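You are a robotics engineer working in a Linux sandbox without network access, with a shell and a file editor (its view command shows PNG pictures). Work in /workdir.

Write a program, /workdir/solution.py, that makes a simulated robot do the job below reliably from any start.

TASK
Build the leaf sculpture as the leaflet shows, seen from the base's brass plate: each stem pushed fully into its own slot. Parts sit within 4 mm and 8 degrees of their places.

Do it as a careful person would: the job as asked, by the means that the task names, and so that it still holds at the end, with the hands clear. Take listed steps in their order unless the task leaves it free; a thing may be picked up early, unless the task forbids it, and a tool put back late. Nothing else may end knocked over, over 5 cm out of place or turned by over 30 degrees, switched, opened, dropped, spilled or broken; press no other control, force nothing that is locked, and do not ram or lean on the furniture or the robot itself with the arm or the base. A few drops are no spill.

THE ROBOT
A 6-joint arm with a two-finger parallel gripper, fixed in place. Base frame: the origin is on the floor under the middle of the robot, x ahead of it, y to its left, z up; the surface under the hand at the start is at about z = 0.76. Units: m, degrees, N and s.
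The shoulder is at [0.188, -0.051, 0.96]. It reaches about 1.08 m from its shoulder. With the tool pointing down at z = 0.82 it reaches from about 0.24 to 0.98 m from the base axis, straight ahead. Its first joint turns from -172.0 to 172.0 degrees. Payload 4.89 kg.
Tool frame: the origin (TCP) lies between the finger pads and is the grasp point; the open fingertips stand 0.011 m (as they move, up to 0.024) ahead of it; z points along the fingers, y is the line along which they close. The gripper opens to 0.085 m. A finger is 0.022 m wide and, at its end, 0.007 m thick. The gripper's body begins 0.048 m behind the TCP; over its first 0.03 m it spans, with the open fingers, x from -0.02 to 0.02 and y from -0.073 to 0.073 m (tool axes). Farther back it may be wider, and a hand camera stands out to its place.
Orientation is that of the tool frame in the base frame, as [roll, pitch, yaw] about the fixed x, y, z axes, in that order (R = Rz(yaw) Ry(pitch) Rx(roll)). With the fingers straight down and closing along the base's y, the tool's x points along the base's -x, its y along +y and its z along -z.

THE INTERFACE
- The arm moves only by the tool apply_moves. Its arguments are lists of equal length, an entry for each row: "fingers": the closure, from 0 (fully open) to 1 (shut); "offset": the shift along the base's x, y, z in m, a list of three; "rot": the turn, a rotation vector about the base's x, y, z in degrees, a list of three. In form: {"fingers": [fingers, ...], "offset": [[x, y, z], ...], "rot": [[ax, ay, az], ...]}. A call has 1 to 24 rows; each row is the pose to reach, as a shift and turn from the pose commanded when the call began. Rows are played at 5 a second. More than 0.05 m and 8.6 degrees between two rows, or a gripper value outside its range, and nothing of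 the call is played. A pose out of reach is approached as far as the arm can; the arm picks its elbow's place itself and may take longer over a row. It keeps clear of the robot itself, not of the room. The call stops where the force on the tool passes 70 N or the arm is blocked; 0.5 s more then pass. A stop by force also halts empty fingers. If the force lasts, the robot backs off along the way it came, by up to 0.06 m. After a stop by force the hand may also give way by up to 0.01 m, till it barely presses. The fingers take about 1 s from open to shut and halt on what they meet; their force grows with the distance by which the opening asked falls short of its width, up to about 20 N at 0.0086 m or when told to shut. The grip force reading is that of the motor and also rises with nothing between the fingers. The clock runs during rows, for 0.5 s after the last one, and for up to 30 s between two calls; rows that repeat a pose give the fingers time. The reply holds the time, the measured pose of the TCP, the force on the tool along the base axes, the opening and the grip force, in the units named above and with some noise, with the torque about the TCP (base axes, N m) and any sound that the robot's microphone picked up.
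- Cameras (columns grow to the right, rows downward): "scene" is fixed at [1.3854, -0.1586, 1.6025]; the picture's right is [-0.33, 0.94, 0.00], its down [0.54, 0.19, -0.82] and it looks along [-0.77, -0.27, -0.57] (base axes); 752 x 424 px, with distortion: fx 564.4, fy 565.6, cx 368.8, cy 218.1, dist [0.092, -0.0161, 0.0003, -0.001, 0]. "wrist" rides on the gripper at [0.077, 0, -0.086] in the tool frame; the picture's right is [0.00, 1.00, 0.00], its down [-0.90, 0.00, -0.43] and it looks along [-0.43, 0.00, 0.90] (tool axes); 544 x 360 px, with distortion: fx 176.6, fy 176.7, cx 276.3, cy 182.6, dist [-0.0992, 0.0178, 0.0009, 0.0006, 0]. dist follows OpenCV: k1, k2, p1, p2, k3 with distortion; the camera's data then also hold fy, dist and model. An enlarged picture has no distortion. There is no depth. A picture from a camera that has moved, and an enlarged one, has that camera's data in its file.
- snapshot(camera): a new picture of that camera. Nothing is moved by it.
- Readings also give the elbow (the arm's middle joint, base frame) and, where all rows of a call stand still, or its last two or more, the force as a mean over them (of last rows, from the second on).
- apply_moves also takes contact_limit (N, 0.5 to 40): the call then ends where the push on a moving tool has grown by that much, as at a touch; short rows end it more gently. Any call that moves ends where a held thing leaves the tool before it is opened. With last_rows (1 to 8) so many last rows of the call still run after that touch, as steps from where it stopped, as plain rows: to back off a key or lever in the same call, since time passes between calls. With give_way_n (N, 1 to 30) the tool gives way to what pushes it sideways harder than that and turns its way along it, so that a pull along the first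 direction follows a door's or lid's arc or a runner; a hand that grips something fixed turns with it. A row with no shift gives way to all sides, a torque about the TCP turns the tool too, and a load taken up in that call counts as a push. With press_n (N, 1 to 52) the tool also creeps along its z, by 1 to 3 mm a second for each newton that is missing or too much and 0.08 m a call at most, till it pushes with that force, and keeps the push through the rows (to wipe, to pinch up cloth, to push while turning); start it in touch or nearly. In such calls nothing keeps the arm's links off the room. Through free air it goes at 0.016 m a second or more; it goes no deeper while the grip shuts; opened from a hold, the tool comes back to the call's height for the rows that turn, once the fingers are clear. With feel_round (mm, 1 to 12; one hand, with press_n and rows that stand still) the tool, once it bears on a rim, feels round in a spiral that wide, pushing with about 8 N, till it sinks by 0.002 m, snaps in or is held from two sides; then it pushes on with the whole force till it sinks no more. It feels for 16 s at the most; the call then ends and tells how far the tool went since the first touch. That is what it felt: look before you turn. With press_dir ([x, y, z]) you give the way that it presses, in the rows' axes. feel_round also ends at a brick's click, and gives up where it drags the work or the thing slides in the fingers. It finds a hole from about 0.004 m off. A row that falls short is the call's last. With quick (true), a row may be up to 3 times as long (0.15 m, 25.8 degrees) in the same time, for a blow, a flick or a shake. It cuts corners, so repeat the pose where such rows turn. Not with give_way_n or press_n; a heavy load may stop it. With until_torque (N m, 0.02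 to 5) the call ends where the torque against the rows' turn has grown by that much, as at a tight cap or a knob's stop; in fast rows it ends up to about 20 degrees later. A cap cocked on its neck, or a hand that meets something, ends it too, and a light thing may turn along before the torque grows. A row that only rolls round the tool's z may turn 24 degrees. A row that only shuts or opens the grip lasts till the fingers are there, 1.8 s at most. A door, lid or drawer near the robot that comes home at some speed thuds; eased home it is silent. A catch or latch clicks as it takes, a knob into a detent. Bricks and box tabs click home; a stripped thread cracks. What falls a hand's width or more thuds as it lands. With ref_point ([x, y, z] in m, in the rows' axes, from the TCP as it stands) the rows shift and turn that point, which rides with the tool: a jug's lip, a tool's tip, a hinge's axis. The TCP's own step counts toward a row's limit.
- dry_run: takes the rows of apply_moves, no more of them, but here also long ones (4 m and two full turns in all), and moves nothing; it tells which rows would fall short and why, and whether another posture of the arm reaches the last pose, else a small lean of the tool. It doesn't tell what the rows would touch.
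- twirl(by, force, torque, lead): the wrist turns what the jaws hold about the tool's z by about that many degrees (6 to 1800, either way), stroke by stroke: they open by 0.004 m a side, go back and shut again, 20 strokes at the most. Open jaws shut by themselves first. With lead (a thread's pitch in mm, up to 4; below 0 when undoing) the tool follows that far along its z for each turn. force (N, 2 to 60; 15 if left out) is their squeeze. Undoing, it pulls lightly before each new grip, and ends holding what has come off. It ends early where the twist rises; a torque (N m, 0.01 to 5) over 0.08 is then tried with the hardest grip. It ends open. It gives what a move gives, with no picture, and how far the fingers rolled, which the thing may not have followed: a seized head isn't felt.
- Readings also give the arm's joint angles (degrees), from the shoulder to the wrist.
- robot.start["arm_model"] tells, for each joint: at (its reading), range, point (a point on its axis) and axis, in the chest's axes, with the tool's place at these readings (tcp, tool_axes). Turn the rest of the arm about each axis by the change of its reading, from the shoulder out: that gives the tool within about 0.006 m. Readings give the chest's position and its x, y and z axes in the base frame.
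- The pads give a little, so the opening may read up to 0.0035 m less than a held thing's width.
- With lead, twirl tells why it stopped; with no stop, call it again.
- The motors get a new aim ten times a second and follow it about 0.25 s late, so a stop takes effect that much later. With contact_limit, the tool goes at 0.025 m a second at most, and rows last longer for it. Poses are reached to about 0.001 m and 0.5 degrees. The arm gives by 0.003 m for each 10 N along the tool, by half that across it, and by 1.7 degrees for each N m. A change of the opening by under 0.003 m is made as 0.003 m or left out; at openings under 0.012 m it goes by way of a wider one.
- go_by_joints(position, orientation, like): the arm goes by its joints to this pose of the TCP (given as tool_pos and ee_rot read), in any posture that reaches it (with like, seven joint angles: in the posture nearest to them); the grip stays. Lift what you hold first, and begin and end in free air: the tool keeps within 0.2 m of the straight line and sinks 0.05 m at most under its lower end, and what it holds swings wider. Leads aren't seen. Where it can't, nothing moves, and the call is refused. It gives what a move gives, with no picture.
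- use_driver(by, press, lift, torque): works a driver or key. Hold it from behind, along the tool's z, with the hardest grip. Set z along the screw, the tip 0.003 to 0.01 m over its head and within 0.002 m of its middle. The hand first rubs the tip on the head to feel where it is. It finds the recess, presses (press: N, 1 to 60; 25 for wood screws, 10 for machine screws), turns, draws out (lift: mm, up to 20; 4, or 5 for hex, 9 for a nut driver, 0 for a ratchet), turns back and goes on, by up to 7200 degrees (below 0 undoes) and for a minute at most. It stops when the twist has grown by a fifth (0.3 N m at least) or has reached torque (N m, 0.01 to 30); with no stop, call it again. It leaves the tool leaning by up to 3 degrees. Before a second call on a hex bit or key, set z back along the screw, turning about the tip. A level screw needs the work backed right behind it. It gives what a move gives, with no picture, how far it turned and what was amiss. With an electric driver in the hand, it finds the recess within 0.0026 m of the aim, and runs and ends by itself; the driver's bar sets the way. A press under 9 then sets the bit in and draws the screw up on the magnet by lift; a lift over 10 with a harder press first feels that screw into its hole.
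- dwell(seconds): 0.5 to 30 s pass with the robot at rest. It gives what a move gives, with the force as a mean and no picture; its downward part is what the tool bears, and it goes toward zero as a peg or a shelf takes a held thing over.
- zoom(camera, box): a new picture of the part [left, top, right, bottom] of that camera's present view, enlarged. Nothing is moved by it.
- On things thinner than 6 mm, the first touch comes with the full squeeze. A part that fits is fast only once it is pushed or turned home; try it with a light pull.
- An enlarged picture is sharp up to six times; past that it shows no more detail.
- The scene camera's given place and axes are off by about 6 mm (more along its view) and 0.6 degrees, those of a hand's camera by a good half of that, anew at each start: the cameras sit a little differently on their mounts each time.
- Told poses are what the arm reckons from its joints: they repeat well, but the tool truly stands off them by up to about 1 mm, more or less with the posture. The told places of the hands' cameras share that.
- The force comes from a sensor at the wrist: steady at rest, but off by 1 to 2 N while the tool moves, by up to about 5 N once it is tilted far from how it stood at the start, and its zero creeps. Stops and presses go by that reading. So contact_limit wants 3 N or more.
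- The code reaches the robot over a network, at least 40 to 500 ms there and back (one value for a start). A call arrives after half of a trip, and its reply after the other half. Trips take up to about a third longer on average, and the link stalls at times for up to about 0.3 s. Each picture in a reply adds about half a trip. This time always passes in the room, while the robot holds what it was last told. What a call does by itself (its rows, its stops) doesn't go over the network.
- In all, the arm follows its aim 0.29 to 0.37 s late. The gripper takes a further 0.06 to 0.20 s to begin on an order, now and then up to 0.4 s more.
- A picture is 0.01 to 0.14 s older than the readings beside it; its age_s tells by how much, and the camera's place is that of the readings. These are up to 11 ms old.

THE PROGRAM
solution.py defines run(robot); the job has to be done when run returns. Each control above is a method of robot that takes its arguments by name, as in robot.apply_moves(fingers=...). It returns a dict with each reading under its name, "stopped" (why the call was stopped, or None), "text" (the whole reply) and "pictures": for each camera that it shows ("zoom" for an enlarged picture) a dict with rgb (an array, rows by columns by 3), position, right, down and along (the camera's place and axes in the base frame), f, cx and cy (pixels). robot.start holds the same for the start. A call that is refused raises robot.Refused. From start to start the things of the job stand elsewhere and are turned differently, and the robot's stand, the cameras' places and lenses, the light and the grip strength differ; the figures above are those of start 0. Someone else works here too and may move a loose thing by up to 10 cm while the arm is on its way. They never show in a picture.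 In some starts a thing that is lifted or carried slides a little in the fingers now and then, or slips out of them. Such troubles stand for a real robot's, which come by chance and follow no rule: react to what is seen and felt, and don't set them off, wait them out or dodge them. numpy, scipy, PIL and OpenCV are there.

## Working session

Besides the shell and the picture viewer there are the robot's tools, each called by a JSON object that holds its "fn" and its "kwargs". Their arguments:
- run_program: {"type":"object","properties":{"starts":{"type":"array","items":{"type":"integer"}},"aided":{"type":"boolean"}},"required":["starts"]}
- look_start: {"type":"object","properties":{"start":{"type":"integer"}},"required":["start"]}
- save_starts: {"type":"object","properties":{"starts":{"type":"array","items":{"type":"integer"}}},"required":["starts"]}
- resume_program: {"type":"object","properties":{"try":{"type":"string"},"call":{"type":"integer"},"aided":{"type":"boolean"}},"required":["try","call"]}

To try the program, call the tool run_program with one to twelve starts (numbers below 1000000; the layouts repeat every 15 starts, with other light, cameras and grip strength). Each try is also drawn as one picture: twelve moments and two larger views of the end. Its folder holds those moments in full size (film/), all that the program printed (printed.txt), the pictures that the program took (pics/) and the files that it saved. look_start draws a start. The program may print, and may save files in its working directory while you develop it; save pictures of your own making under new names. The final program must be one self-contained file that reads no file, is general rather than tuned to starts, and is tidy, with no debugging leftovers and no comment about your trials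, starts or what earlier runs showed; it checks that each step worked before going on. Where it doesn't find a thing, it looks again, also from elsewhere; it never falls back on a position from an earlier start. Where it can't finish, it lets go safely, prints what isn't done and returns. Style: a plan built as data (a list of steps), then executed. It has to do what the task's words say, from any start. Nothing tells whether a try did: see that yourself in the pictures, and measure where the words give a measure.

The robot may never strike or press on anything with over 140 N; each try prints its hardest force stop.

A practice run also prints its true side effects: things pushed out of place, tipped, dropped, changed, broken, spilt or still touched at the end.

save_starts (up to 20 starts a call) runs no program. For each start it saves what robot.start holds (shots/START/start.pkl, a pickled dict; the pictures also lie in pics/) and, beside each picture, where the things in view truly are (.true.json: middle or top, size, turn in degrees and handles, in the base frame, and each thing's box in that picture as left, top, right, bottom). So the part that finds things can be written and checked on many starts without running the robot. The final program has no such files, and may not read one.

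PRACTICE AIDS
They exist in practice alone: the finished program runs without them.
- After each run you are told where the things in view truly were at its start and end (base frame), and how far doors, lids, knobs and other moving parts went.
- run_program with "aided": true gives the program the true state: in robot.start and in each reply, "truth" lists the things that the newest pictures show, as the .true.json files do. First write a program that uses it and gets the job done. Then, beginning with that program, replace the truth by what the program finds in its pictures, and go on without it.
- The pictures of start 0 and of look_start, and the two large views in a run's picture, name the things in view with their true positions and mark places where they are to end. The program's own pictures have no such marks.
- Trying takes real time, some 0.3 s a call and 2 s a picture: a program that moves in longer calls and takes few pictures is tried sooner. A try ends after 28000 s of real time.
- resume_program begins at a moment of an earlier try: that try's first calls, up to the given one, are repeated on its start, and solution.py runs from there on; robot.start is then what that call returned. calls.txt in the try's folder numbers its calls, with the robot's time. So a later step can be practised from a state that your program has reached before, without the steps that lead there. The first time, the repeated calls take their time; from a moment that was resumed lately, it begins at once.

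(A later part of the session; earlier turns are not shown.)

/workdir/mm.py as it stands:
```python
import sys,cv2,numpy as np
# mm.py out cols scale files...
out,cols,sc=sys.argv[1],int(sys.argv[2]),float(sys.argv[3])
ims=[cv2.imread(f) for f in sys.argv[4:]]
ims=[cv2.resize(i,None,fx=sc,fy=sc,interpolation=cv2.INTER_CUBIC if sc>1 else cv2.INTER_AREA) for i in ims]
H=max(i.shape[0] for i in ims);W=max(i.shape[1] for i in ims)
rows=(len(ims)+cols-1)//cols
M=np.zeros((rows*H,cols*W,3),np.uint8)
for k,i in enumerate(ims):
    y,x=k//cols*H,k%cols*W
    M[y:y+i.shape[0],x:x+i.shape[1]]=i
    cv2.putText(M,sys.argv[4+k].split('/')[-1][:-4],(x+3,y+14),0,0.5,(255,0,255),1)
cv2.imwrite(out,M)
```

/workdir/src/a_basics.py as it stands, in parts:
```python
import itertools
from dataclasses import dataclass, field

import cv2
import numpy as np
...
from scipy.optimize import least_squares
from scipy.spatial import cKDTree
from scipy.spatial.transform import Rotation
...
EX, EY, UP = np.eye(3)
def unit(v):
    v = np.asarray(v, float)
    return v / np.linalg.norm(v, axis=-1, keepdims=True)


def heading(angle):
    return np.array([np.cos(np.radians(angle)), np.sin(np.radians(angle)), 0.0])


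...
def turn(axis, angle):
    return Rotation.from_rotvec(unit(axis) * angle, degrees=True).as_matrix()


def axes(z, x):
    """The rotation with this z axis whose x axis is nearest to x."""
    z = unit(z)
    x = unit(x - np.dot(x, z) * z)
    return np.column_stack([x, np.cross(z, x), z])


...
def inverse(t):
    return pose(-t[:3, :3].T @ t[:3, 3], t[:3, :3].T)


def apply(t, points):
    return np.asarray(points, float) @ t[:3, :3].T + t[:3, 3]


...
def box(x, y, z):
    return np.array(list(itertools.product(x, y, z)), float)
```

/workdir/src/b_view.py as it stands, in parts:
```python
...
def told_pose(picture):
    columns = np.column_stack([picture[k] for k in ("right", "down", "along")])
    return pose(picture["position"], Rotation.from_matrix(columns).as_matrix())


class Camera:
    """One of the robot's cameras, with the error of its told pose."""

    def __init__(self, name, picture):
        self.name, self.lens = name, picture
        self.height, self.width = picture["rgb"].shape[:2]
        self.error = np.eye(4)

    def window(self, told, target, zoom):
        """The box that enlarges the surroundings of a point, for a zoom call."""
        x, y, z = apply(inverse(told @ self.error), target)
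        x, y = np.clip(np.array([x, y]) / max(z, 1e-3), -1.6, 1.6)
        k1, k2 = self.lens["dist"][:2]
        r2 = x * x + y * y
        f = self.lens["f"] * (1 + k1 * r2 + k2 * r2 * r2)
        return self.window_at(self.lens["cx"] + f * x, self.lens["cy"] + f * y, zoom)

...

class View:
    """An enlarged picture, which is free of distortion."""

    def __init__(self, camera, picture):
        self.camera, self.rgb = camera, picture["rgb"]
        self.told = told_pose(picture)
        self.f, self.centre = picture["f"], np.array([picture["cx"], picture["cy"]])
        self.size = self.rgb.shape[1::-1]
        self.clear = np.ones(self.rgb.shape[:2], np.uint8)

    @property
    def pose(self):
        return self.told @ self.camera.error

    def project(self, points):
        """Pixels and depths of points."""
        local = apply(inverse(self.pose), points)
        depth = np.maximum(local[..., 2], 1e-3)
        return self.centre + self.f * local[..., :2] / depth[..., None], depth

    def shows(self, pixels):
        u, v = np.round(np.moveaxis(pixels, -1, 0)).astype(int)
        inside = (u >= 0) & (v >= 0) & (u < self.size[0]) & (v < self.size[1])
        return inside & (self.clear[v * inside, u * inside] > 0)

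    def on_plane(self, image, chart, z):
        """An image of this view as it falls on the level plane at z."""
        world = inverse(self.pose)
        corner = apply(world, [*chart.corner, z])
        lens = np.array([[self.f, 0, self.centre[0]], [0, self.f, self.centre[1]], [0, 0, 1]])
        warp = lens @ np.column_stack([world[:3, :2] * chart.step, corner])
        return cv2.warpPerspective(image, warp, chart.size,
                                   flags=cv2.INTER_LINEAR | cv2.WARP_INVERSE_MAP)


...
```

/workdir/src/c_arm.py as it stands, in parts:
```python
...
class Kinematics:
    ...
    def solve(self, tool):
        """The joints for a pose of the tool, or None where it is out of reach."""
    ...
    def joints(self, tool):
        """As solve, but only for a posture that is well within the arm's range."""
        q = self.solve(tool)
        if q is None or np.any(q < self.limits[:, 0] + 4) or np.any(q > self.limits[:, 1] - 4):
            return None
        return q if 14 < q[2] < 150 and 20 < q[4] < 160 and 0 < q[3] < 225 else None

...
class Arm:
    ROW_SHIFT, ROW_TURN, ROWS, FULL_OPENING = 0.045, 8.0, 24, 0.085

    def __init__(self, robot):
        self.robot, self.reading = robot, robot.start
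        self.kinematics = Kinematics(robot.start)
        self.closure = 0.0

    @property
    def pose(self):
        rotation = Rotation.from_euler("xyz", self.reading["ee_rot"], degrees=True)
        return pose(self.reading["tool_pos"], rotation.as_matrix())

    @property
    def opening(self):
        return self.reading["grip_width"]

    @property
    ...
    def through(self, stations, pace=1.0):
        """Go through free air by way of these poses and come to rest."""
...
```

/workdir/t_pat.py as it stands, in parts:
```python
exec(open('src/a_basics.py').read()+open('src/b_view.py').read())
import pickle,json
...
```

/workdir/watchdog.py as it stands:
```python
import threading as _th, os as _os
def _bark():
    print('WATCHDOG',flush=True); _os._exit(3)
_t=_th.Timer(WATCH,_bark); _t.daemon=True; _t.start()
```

View /workdir/v/a.png

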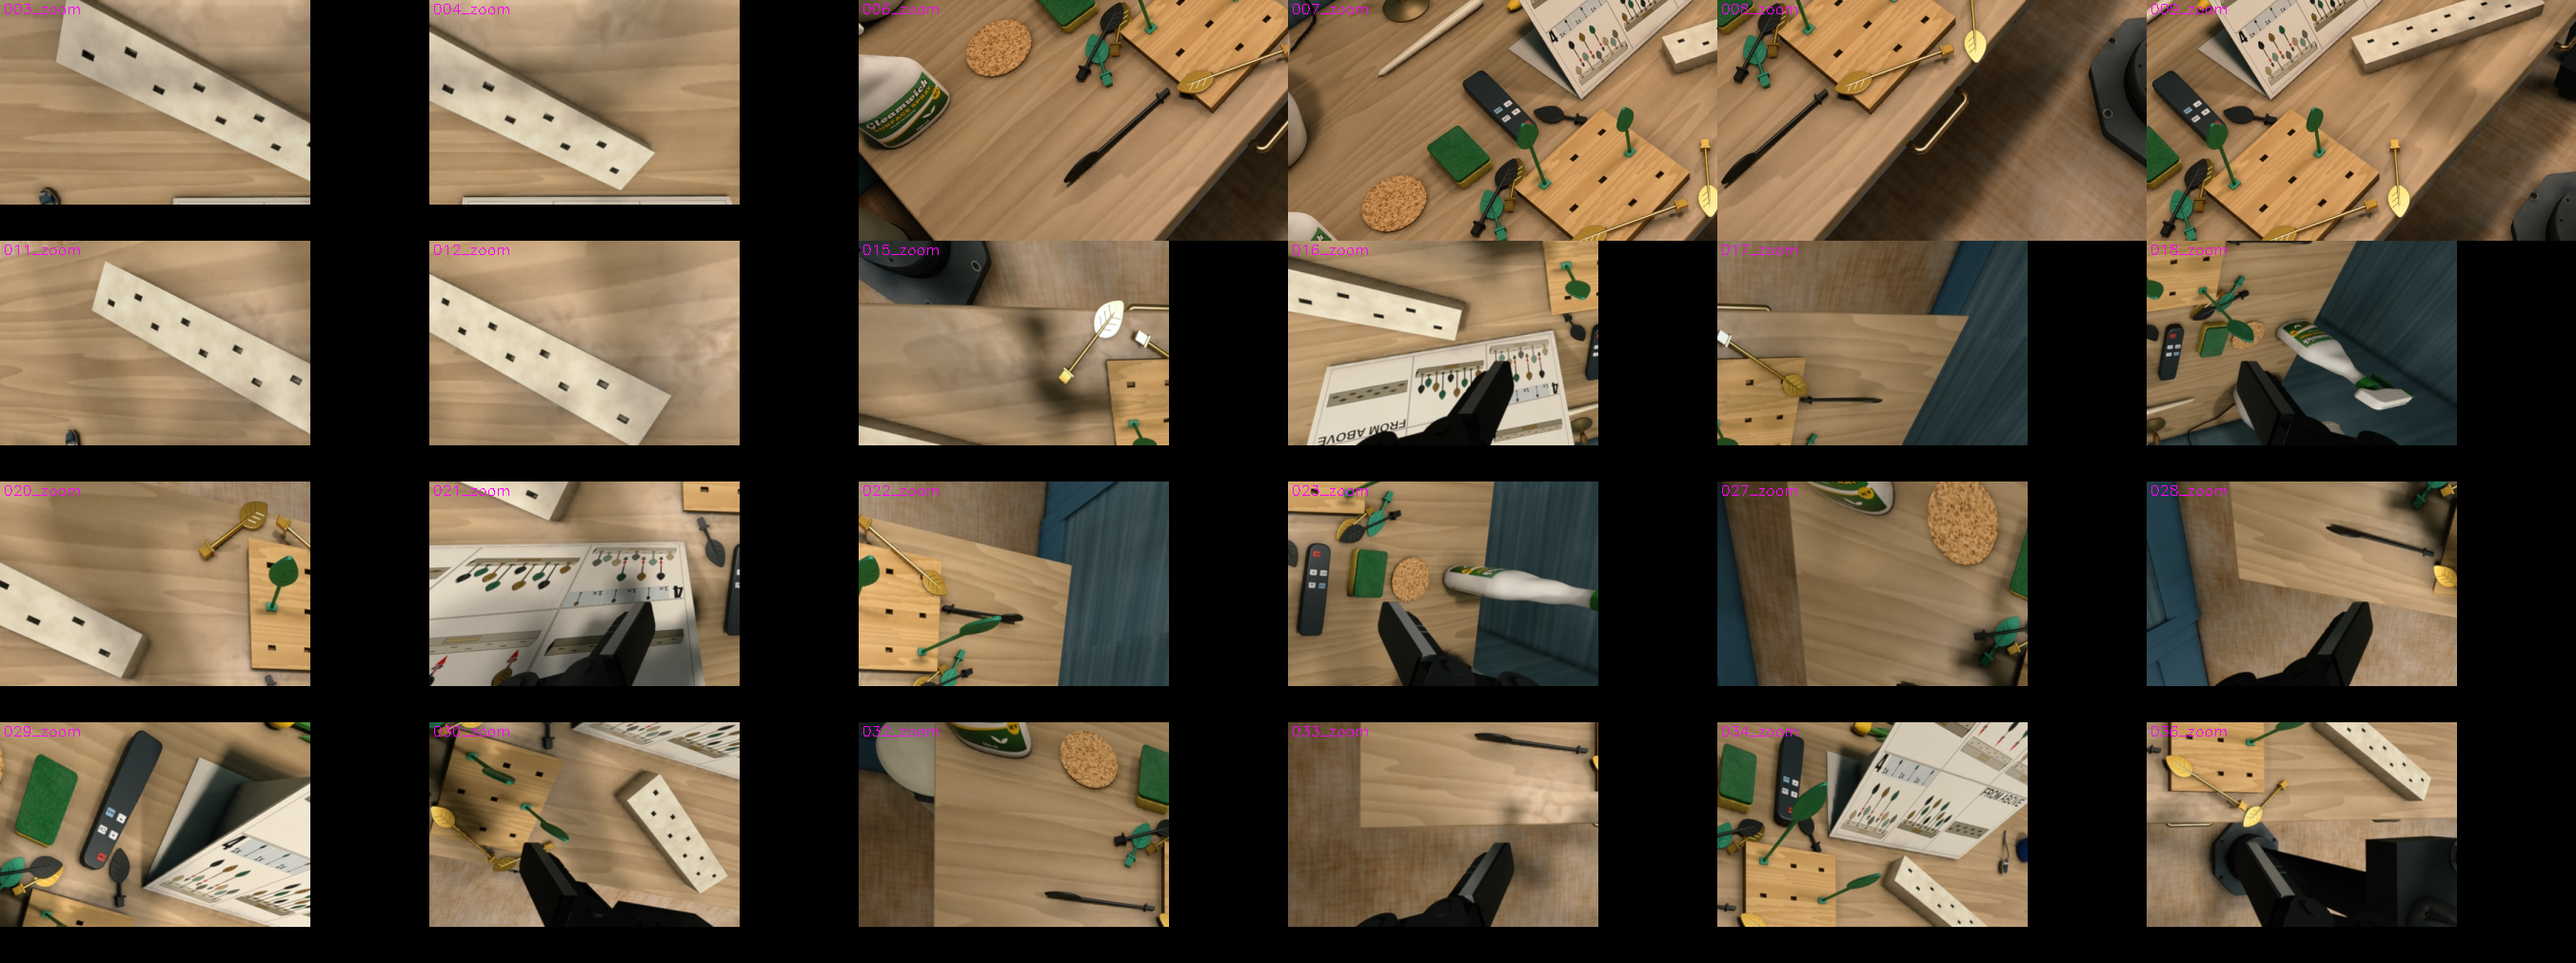

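```bash
cd /workdir; python3 - <<'E'
s=open('src/a_basics.py').read()
s=s.replace("from scipy.spatial import cKDTree","from scipy.spatial import ConvexHull, cKDTree").replace("from dataclasses import dataclass, field\n","from dataclasses import dataclass, field\nfrom functools import lru_cache\n")
open('src/a_basics.py','w').write(s)
E
cat > src/b_hand.py <<'E'
# ---------------------------------------------------------------------------
# The hand, as convex parts in the tool frame
# ---------------------------------------------------------------------------

PAD_HALF_WIDTH = 0.011


def fingertip(opening):
    """How far the fingertips stand ahead of the TCP."""
    return -0.0325 + np.sqrt(0.057 ** 2 - (opening / 2 - 0.006) ** 2)


def finger_parts(opening):
    """Pad, finger and linkage on the +y side."""
    h, t, share = opening / 2, fingertip(opening), opening / 0.085
    knuckle_y, knuckle_z = 0.064 + 0.006 * share, -0.064 - 0.022 * share
    ankle = [(h, t - 0.037), (h + 0.015, t - 0.037), (h + 0.035, t - 0.046)]
    links = [(h, t - 0.055), (h + 0.038, t - 0.052), (knuckle_y, knuckle_z),
             (knuckle_y, knuckle_z - 0.01), (0.04, -0.1), (0.004, -0.1)]
    return [box((-0.011, 0.011), (h, h + 0.007), (t - 0.038, t)),
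            box((-0.009, 0.009), (h, h + 0.0145), (t - 0.045, t - 0.006)),
            np.array([(x, y, z) for x in (-0.0135, 0.0135) for y, z in ankle + links[:2]]),
            np.array([(x, y, z) for x in (-0.0195, 0.0195) for y, z in links])]


def body_parts():
    """Palm, housing, cable box, camera and the camera's strut."""
    rim = [0.042 * heading(a)[:2] for a in range(0, 360, 45)]
    lens = box(*[(-0.015, 0.015)] * 3) @ turn(EY, -25.5).T + [0.082, 0, -0.0985]
    return [box((-0.02, 0.02), (-0.03, 0.03), (-0.1, -0.048)),
            np.array([(x, y, z) for x, y in rim for z in (-0.2, -0.1)]),
            box((-0.054, -0.028), (-0.018, 0.018), (-0.124, -0.084)),
            lens,
            np.vstack([box((0.03,), (-0.007, 0.007), (-0.128, -0.112)),
                       box((0.075,), (-0.007, 0.007), (-0.112, -0.096))])]


class Solid:
    """Convex parts, for the distance of points from them."""

    def __init__(self, parts):
        faces = [np.unique(ConvexHull(part).equations.round(6), axis=0) for part in parts]
        self.corners = np.vstack(parts)
        self.faces = np.vstack(faces).astype(np.float32)
        self.firsts = np.cumsum([0] + [len(f) for f in faces[:-1]])

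    def distance(self, points):
        """At most the true distance; below zero inside."""
        over = self.faces[:, :3] @ np.asarray(points, np.float32).T + self.faces[:, 3:]
        return np.min([part.max(0) for part in np.split(over, self.firsts[1:])], axis=0)


@lru_cache(maxsize=None)
def hand_solids(opening):
    """The fingers on the +y side, and the rest of the hand."""
    parts = finger_parts(opening)
    return Solid(parts[:2]), Solid(parts[2:] + body_parts())


E
python3 - <<'E'
s=open('/workdir/src/b_view.py').read()
a=s.index("    def window(self, told"); b=s.index("class View:")
s=s[:a]+'''    def windows(self, told, points, zoom):
        """The boxes that cover these points when enlarged, for zoom calls."""
        local = apply(inverse(told @ self.error), points).reshape(-1, 3)
        flat = np.clip(local[:, :2] / np.maximum(local[:, 2:], 1e-3), -1.6, 1.6)
        r2 = (flat ** 2).sum(1, keepdims=True)
        k1, k2 = self.lens["dist"][:2]
        pixels = [self.lens["cx"], self.lens["cy"]] + self.lens["f"] * flat * (1 + k1 * r2 + k2 * r2 * r2)
        pixels = np.clip(pixels, 0, self.size)
        low, high, tile = pixels.min(0), pixels.max(0), self.size / zoom
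        counts = np.ceil((high - low) / (tile * self.OVERLAP) - 0.15).clip(1)
        boxes = []
        for index in itertools.product(*map(np.arange, counts)):
            middle = (low + high) / 2 + (index - (counts - 1) / 2) * tile * self.OVERLAP
            if len(pixels) < 20 or np.all(abs(pixels - middle) < tile / 2, axis=1).mean() > 0.03:
                boxes.append(self.window(middle, zoom))
        return boxes

    def window(self, middle, zoom):
        half = self.size / zoom / 2
        middle = np.clip(middle, half, self.size - half)
        return [round(float(k), 2) for k in (*(middle - half), *(middle + half))]


'''+s[b:]
s=s.replace('''    def __init__(self, name, picture):
        self.name, self.lens = name, picture
        self.height, self.width = picture["rgb"].shape[:2]
''','''    OVERLAP = 0.93

    def __init__(self, name, picture):
        self.name, self.lens = name, picture
        self.size = np.array(picture["rgb"].shape[1::-1], float)
''')
a=s.index("class View:"); b=s.index("    @property\n    def pose")
s=s[:a]+'''class View:
    """Enlarged pictures from one place, joined into one that is free of distortion."""

    def __init__(self, camera, pictures):
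        self.camera, self.told = camera, told_pose(pictures[-1])
        self.f = float(np.median([p["f"] for p in pictures]))
        ends = np.array([(np.array([(0, 0), p["rgb"].shape[1::-1]]) - [p["cx"], p["cy"]]) * self.f / p["f"]
                         for p in pictures])
        self.centre = -ends[:, 0].min(0)
        self.size = tuple(int(round(k)) for k in ends[:, 1].max(0) + self.centre)
        self.rgb = np.zeros((*self.size[::-1], 3), np.uint8)
        self.clear = np.zeros(self.size[::-1], np.uint8)
        for p, (corner, _) in zip(pictures, ends):
            warp = np.column_stack([np.eye(2) * self.f / p["f"], corner + self.centre])
            tile = cv2.warpAffine(p["rgb"], warp, self.size, flags=cv2.INTER_CUBIC, borderMode=cv2.BORDER_REPLICATE)
            filled = cv2.warpAffine(np.ones(p["rgb"].shape[:2], np.uint8), warp, self.size, flags=cv2.INTER_NEAREST)
            self.rgb[(filled > 0) | (self.clear == 0)] = tile[(filled > 0) | (self.clear == 0)]
            self.clear |= filled

    def hide(self, parts, margin):
        """Mark what these convex parts cover as not seen."""
        for part in parts:
            pixels, depth = self.project(part)
            outline = cv2.convexHull(np.clip(pixels, -2e4, 2e4).astype(np.int32))
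            cv2.fillConvexPoly(self.clear, outline, 0)
            cv2.polylines(self.clear, [outline], True, 0, int(2 * margin * self.f / depth.mean()) + 1)

'''+s[b:]
open('/workdir/src/b_view.py','w').write(s)
E
cat > collect.py <<'E'
import pickle
def run(robot):
    arm=Arm(robot); st=robot.start; K=arm.kinematics
    cams={k:Camera(k,st['pictures'][k]) for k in('scene','wrist')}
    mount=inverse(arm.pose)@told_pose(st['pictures']['wrist'])
    T={t['name']:t for t in st['truth']}
    m=np.mean([t['centre'] for n,t in T.items() if 'stem' in n],0)
    base=np.array(T['sculpture base']['centre'])
    B={(.026):(.535,-.532),.207:(.635,-.482),.125:(.535,-.482),.397:(.382,.585),.269:(.685,-.432),.165:(.585,-.532),.291:(.635,-.482),.188:(.635,-.521),.274:(.685,-.482),.172:(.635,-.532),.196:(.635,-.432),.226:(.535,-.432),.27:(.635,-.532),.183:(.585,-.482),.201:(.535,-.482)}
    blk=np.array([*B[min(B,key=lambda k:abs(k-base[0]))],0.77])
    along=EY if m[1]>0 else EX
    away=EX if m[1]>0 else -EY
    data={'start':{k:v for k,v in st.items()},'shots':[],'blk':blk}
    def shoot(tag,cam,boxes):
        pics=[robot.zoom(camera=cam,box=b)['pictures']['zoom'] for b in boxes[:6]]
        data['shots'].append(dict(tag=tag,cam=cam,pics=pics,tool=arm.pose,opening=arm.opening))
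    def gaze(eye,target,lean=18):
        best=None; q0=K.solve(arm.pose)
        for a in range(0,360,15):
            R=axes(target-eye,heading(a))@axes([-np.sin(np.radians(lean)),0,np.cos(np.radians(lean))],EX).T
            t=pose(eye-R@mount[:3,3],R); q=K.joints(t)
            if q is None: continue
            c=abs(q-q0)[5]/400+abs(heading(a)@along)*2
            if best is None or c<best[0]: best=(c,t)
        return best and best[1]
    def go(t):
        arm.through([t])
    wc=cams['wrist']; sc=cams['scene']; told=told_pose(sc.lens)
    shoot('whole','scene',[sc.window(sc.size*(a,b),1.9) for a in(.25,.75) for b in(.25,.75)])
    arm.through([pose([*arm.pose[:2,3],1.12],arm.pose[:3,:3])])
    for off in (-away*0.16+UP*0.34,away*0.03+along*0.16+UP*0.38):
        t=gaze(base+off,base,10)
        if t is None: print('no base view'); continue
        go(t); shoot('base','wrist',wc.windows(arm.pose@mount,[base+heading(T['sculpture base']['yaw'])*k for k in (-.19,.19)],3.2))
        if len(data['shots'])==2:
            d=np.linalg.norm(told[:3,3]-blk); z=min(6,d/0.0008/sc.lens['f'])
            pts=np.array([blk+along*a+away*b for a in np.linspace(-.28,.3,12) for b in np.linspace(-.17,.28,10) if np.hypot(a,b)<0.33])
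            shoot('survey','scene',sc.windows(told,pts,z))
    for a,b in ((-1,-1),(-1,1),(0,1),(1,1),(1,-1),(0,-1)):
        eye=blk+along*0.2*a+away*(0.14*b-0.02)+UP*0.38
        for k in range(20):
            t=gaze(eye,blk+along*0.13*a+away*(0.05*b+0.04),3)
            if t is not None: break
            eye=eye-unit([eye[0]-.06,eye[1],0])*0.02
        go(t); 
        shoot('survey','wrist',[wc.window((u,v),3.2) for u in(197,355) for v in(66,170)])
    pickle.dump(data,open('data.pkl','wb'))
E
(echo WATCH=400; cat watchdog.py src/a_basics.py src/b_hand.py src/b_view.py src/c_arm.py collect.py) > solution.py
cat > mock.py <<'E'
import pickle,json,sys,numpy as np
from scipy.spatial.transform import Rotation as Ro
class Mock:
    def __init__(s,i):
        s.start=pickle.load(open(f'/workdir/shots/{i}/start.pkl','rb')); s.start['truth']=json.load(open(f'/workdir/shots/{i}/pics/000_scene.true.json'))['things']; s.r=dict(s.start); s.n=0;s.z=0
    def apply_moves(s,fingers,offset,rot,**k):
        o=np.array([[0,0,0]]+offset); R=Ro.from_rotvec([[0,0,0]]+rot,degrees=True)
        assert len(fingers)<=24 and np.linalg.norm(np.diff(o,axis=0),axis=1).max()<=.05 and np.degrees((R[1:]*R[:-1].inv()).magnitude()).max()<=8.6
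        s.r=dict(s.r,tool_pos=list(np.array(s.r['tool_pos'])+o[-1]),ee_rot=list((R[-1]*Ro.from_euler('xyz',s.r['ee_rot'],degrees=True)).as_euler('xyz',degrees=True))); s.n+=1
        return s.r
    def zoom(s,camera,box):
        s.z+=1; return {'pictures':{'zoom':s.start['pictures'][camera]}}
if __name__=='__main__':
    import os; os.chdir('/tmp'); g={}; exec(open('/workdir/solution.py').read(),g)
    for i in range(15):
        m=Mock(i); g['run'](m); print(i,m.n,m.z,end='; ')
E
timeout 200 python3 mock.py; python3 - <<'E'
exec(''.join(open(f'/workdir/src/{n}.py').read() for n in('a_basics','b_hand','b_view')))
import pickle
d=pickle.load(open('/workdir/runs/012_start10/data.pkl','rb'))
mount=None; ims=[]
for s in d['shots'][1:4]:
    c=Camera(s['cam'],d['start']['pictures'][s['cam']]); v=View(c,s['pics'])
    if s['cam']=='wrist':
        parts=finger_parts(s['opening']); parts+=[p*[1,-1,1] for p in parts]+body_parts()[:1]
        v.hide([apply(s['tool'],p) for p in parts],0.003)
    im=v.rgb[:,:,::-1].copy(); im[v.clear==0,2]+=60; cv2.imwrite(f'/workdir/v/t{len(ims)}.png',im); ims.append(1); print(v.size,[p['f'] for p in s['pics']])
E
python3 mm.py v/a.png 2 0.75 v/t0.png v/t2.png
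```

```text
0 9 32; 1 11 34; 2 9 32; 3 10 32; 4 9 34; 5 9 32; 6 11 34; 7 9 32; 8 9 32; 9 11 32; 10 11 34; 11 10 32; 12 11 32; 13 9 34; 14 9 32; (1110, 694) [1173.4, 1162.3, 1178.1, 1162.3]
(758, 366) [520.2, 518.6]
(1046, 636) [354.2, 365.2, 355.4, 367.0]
```

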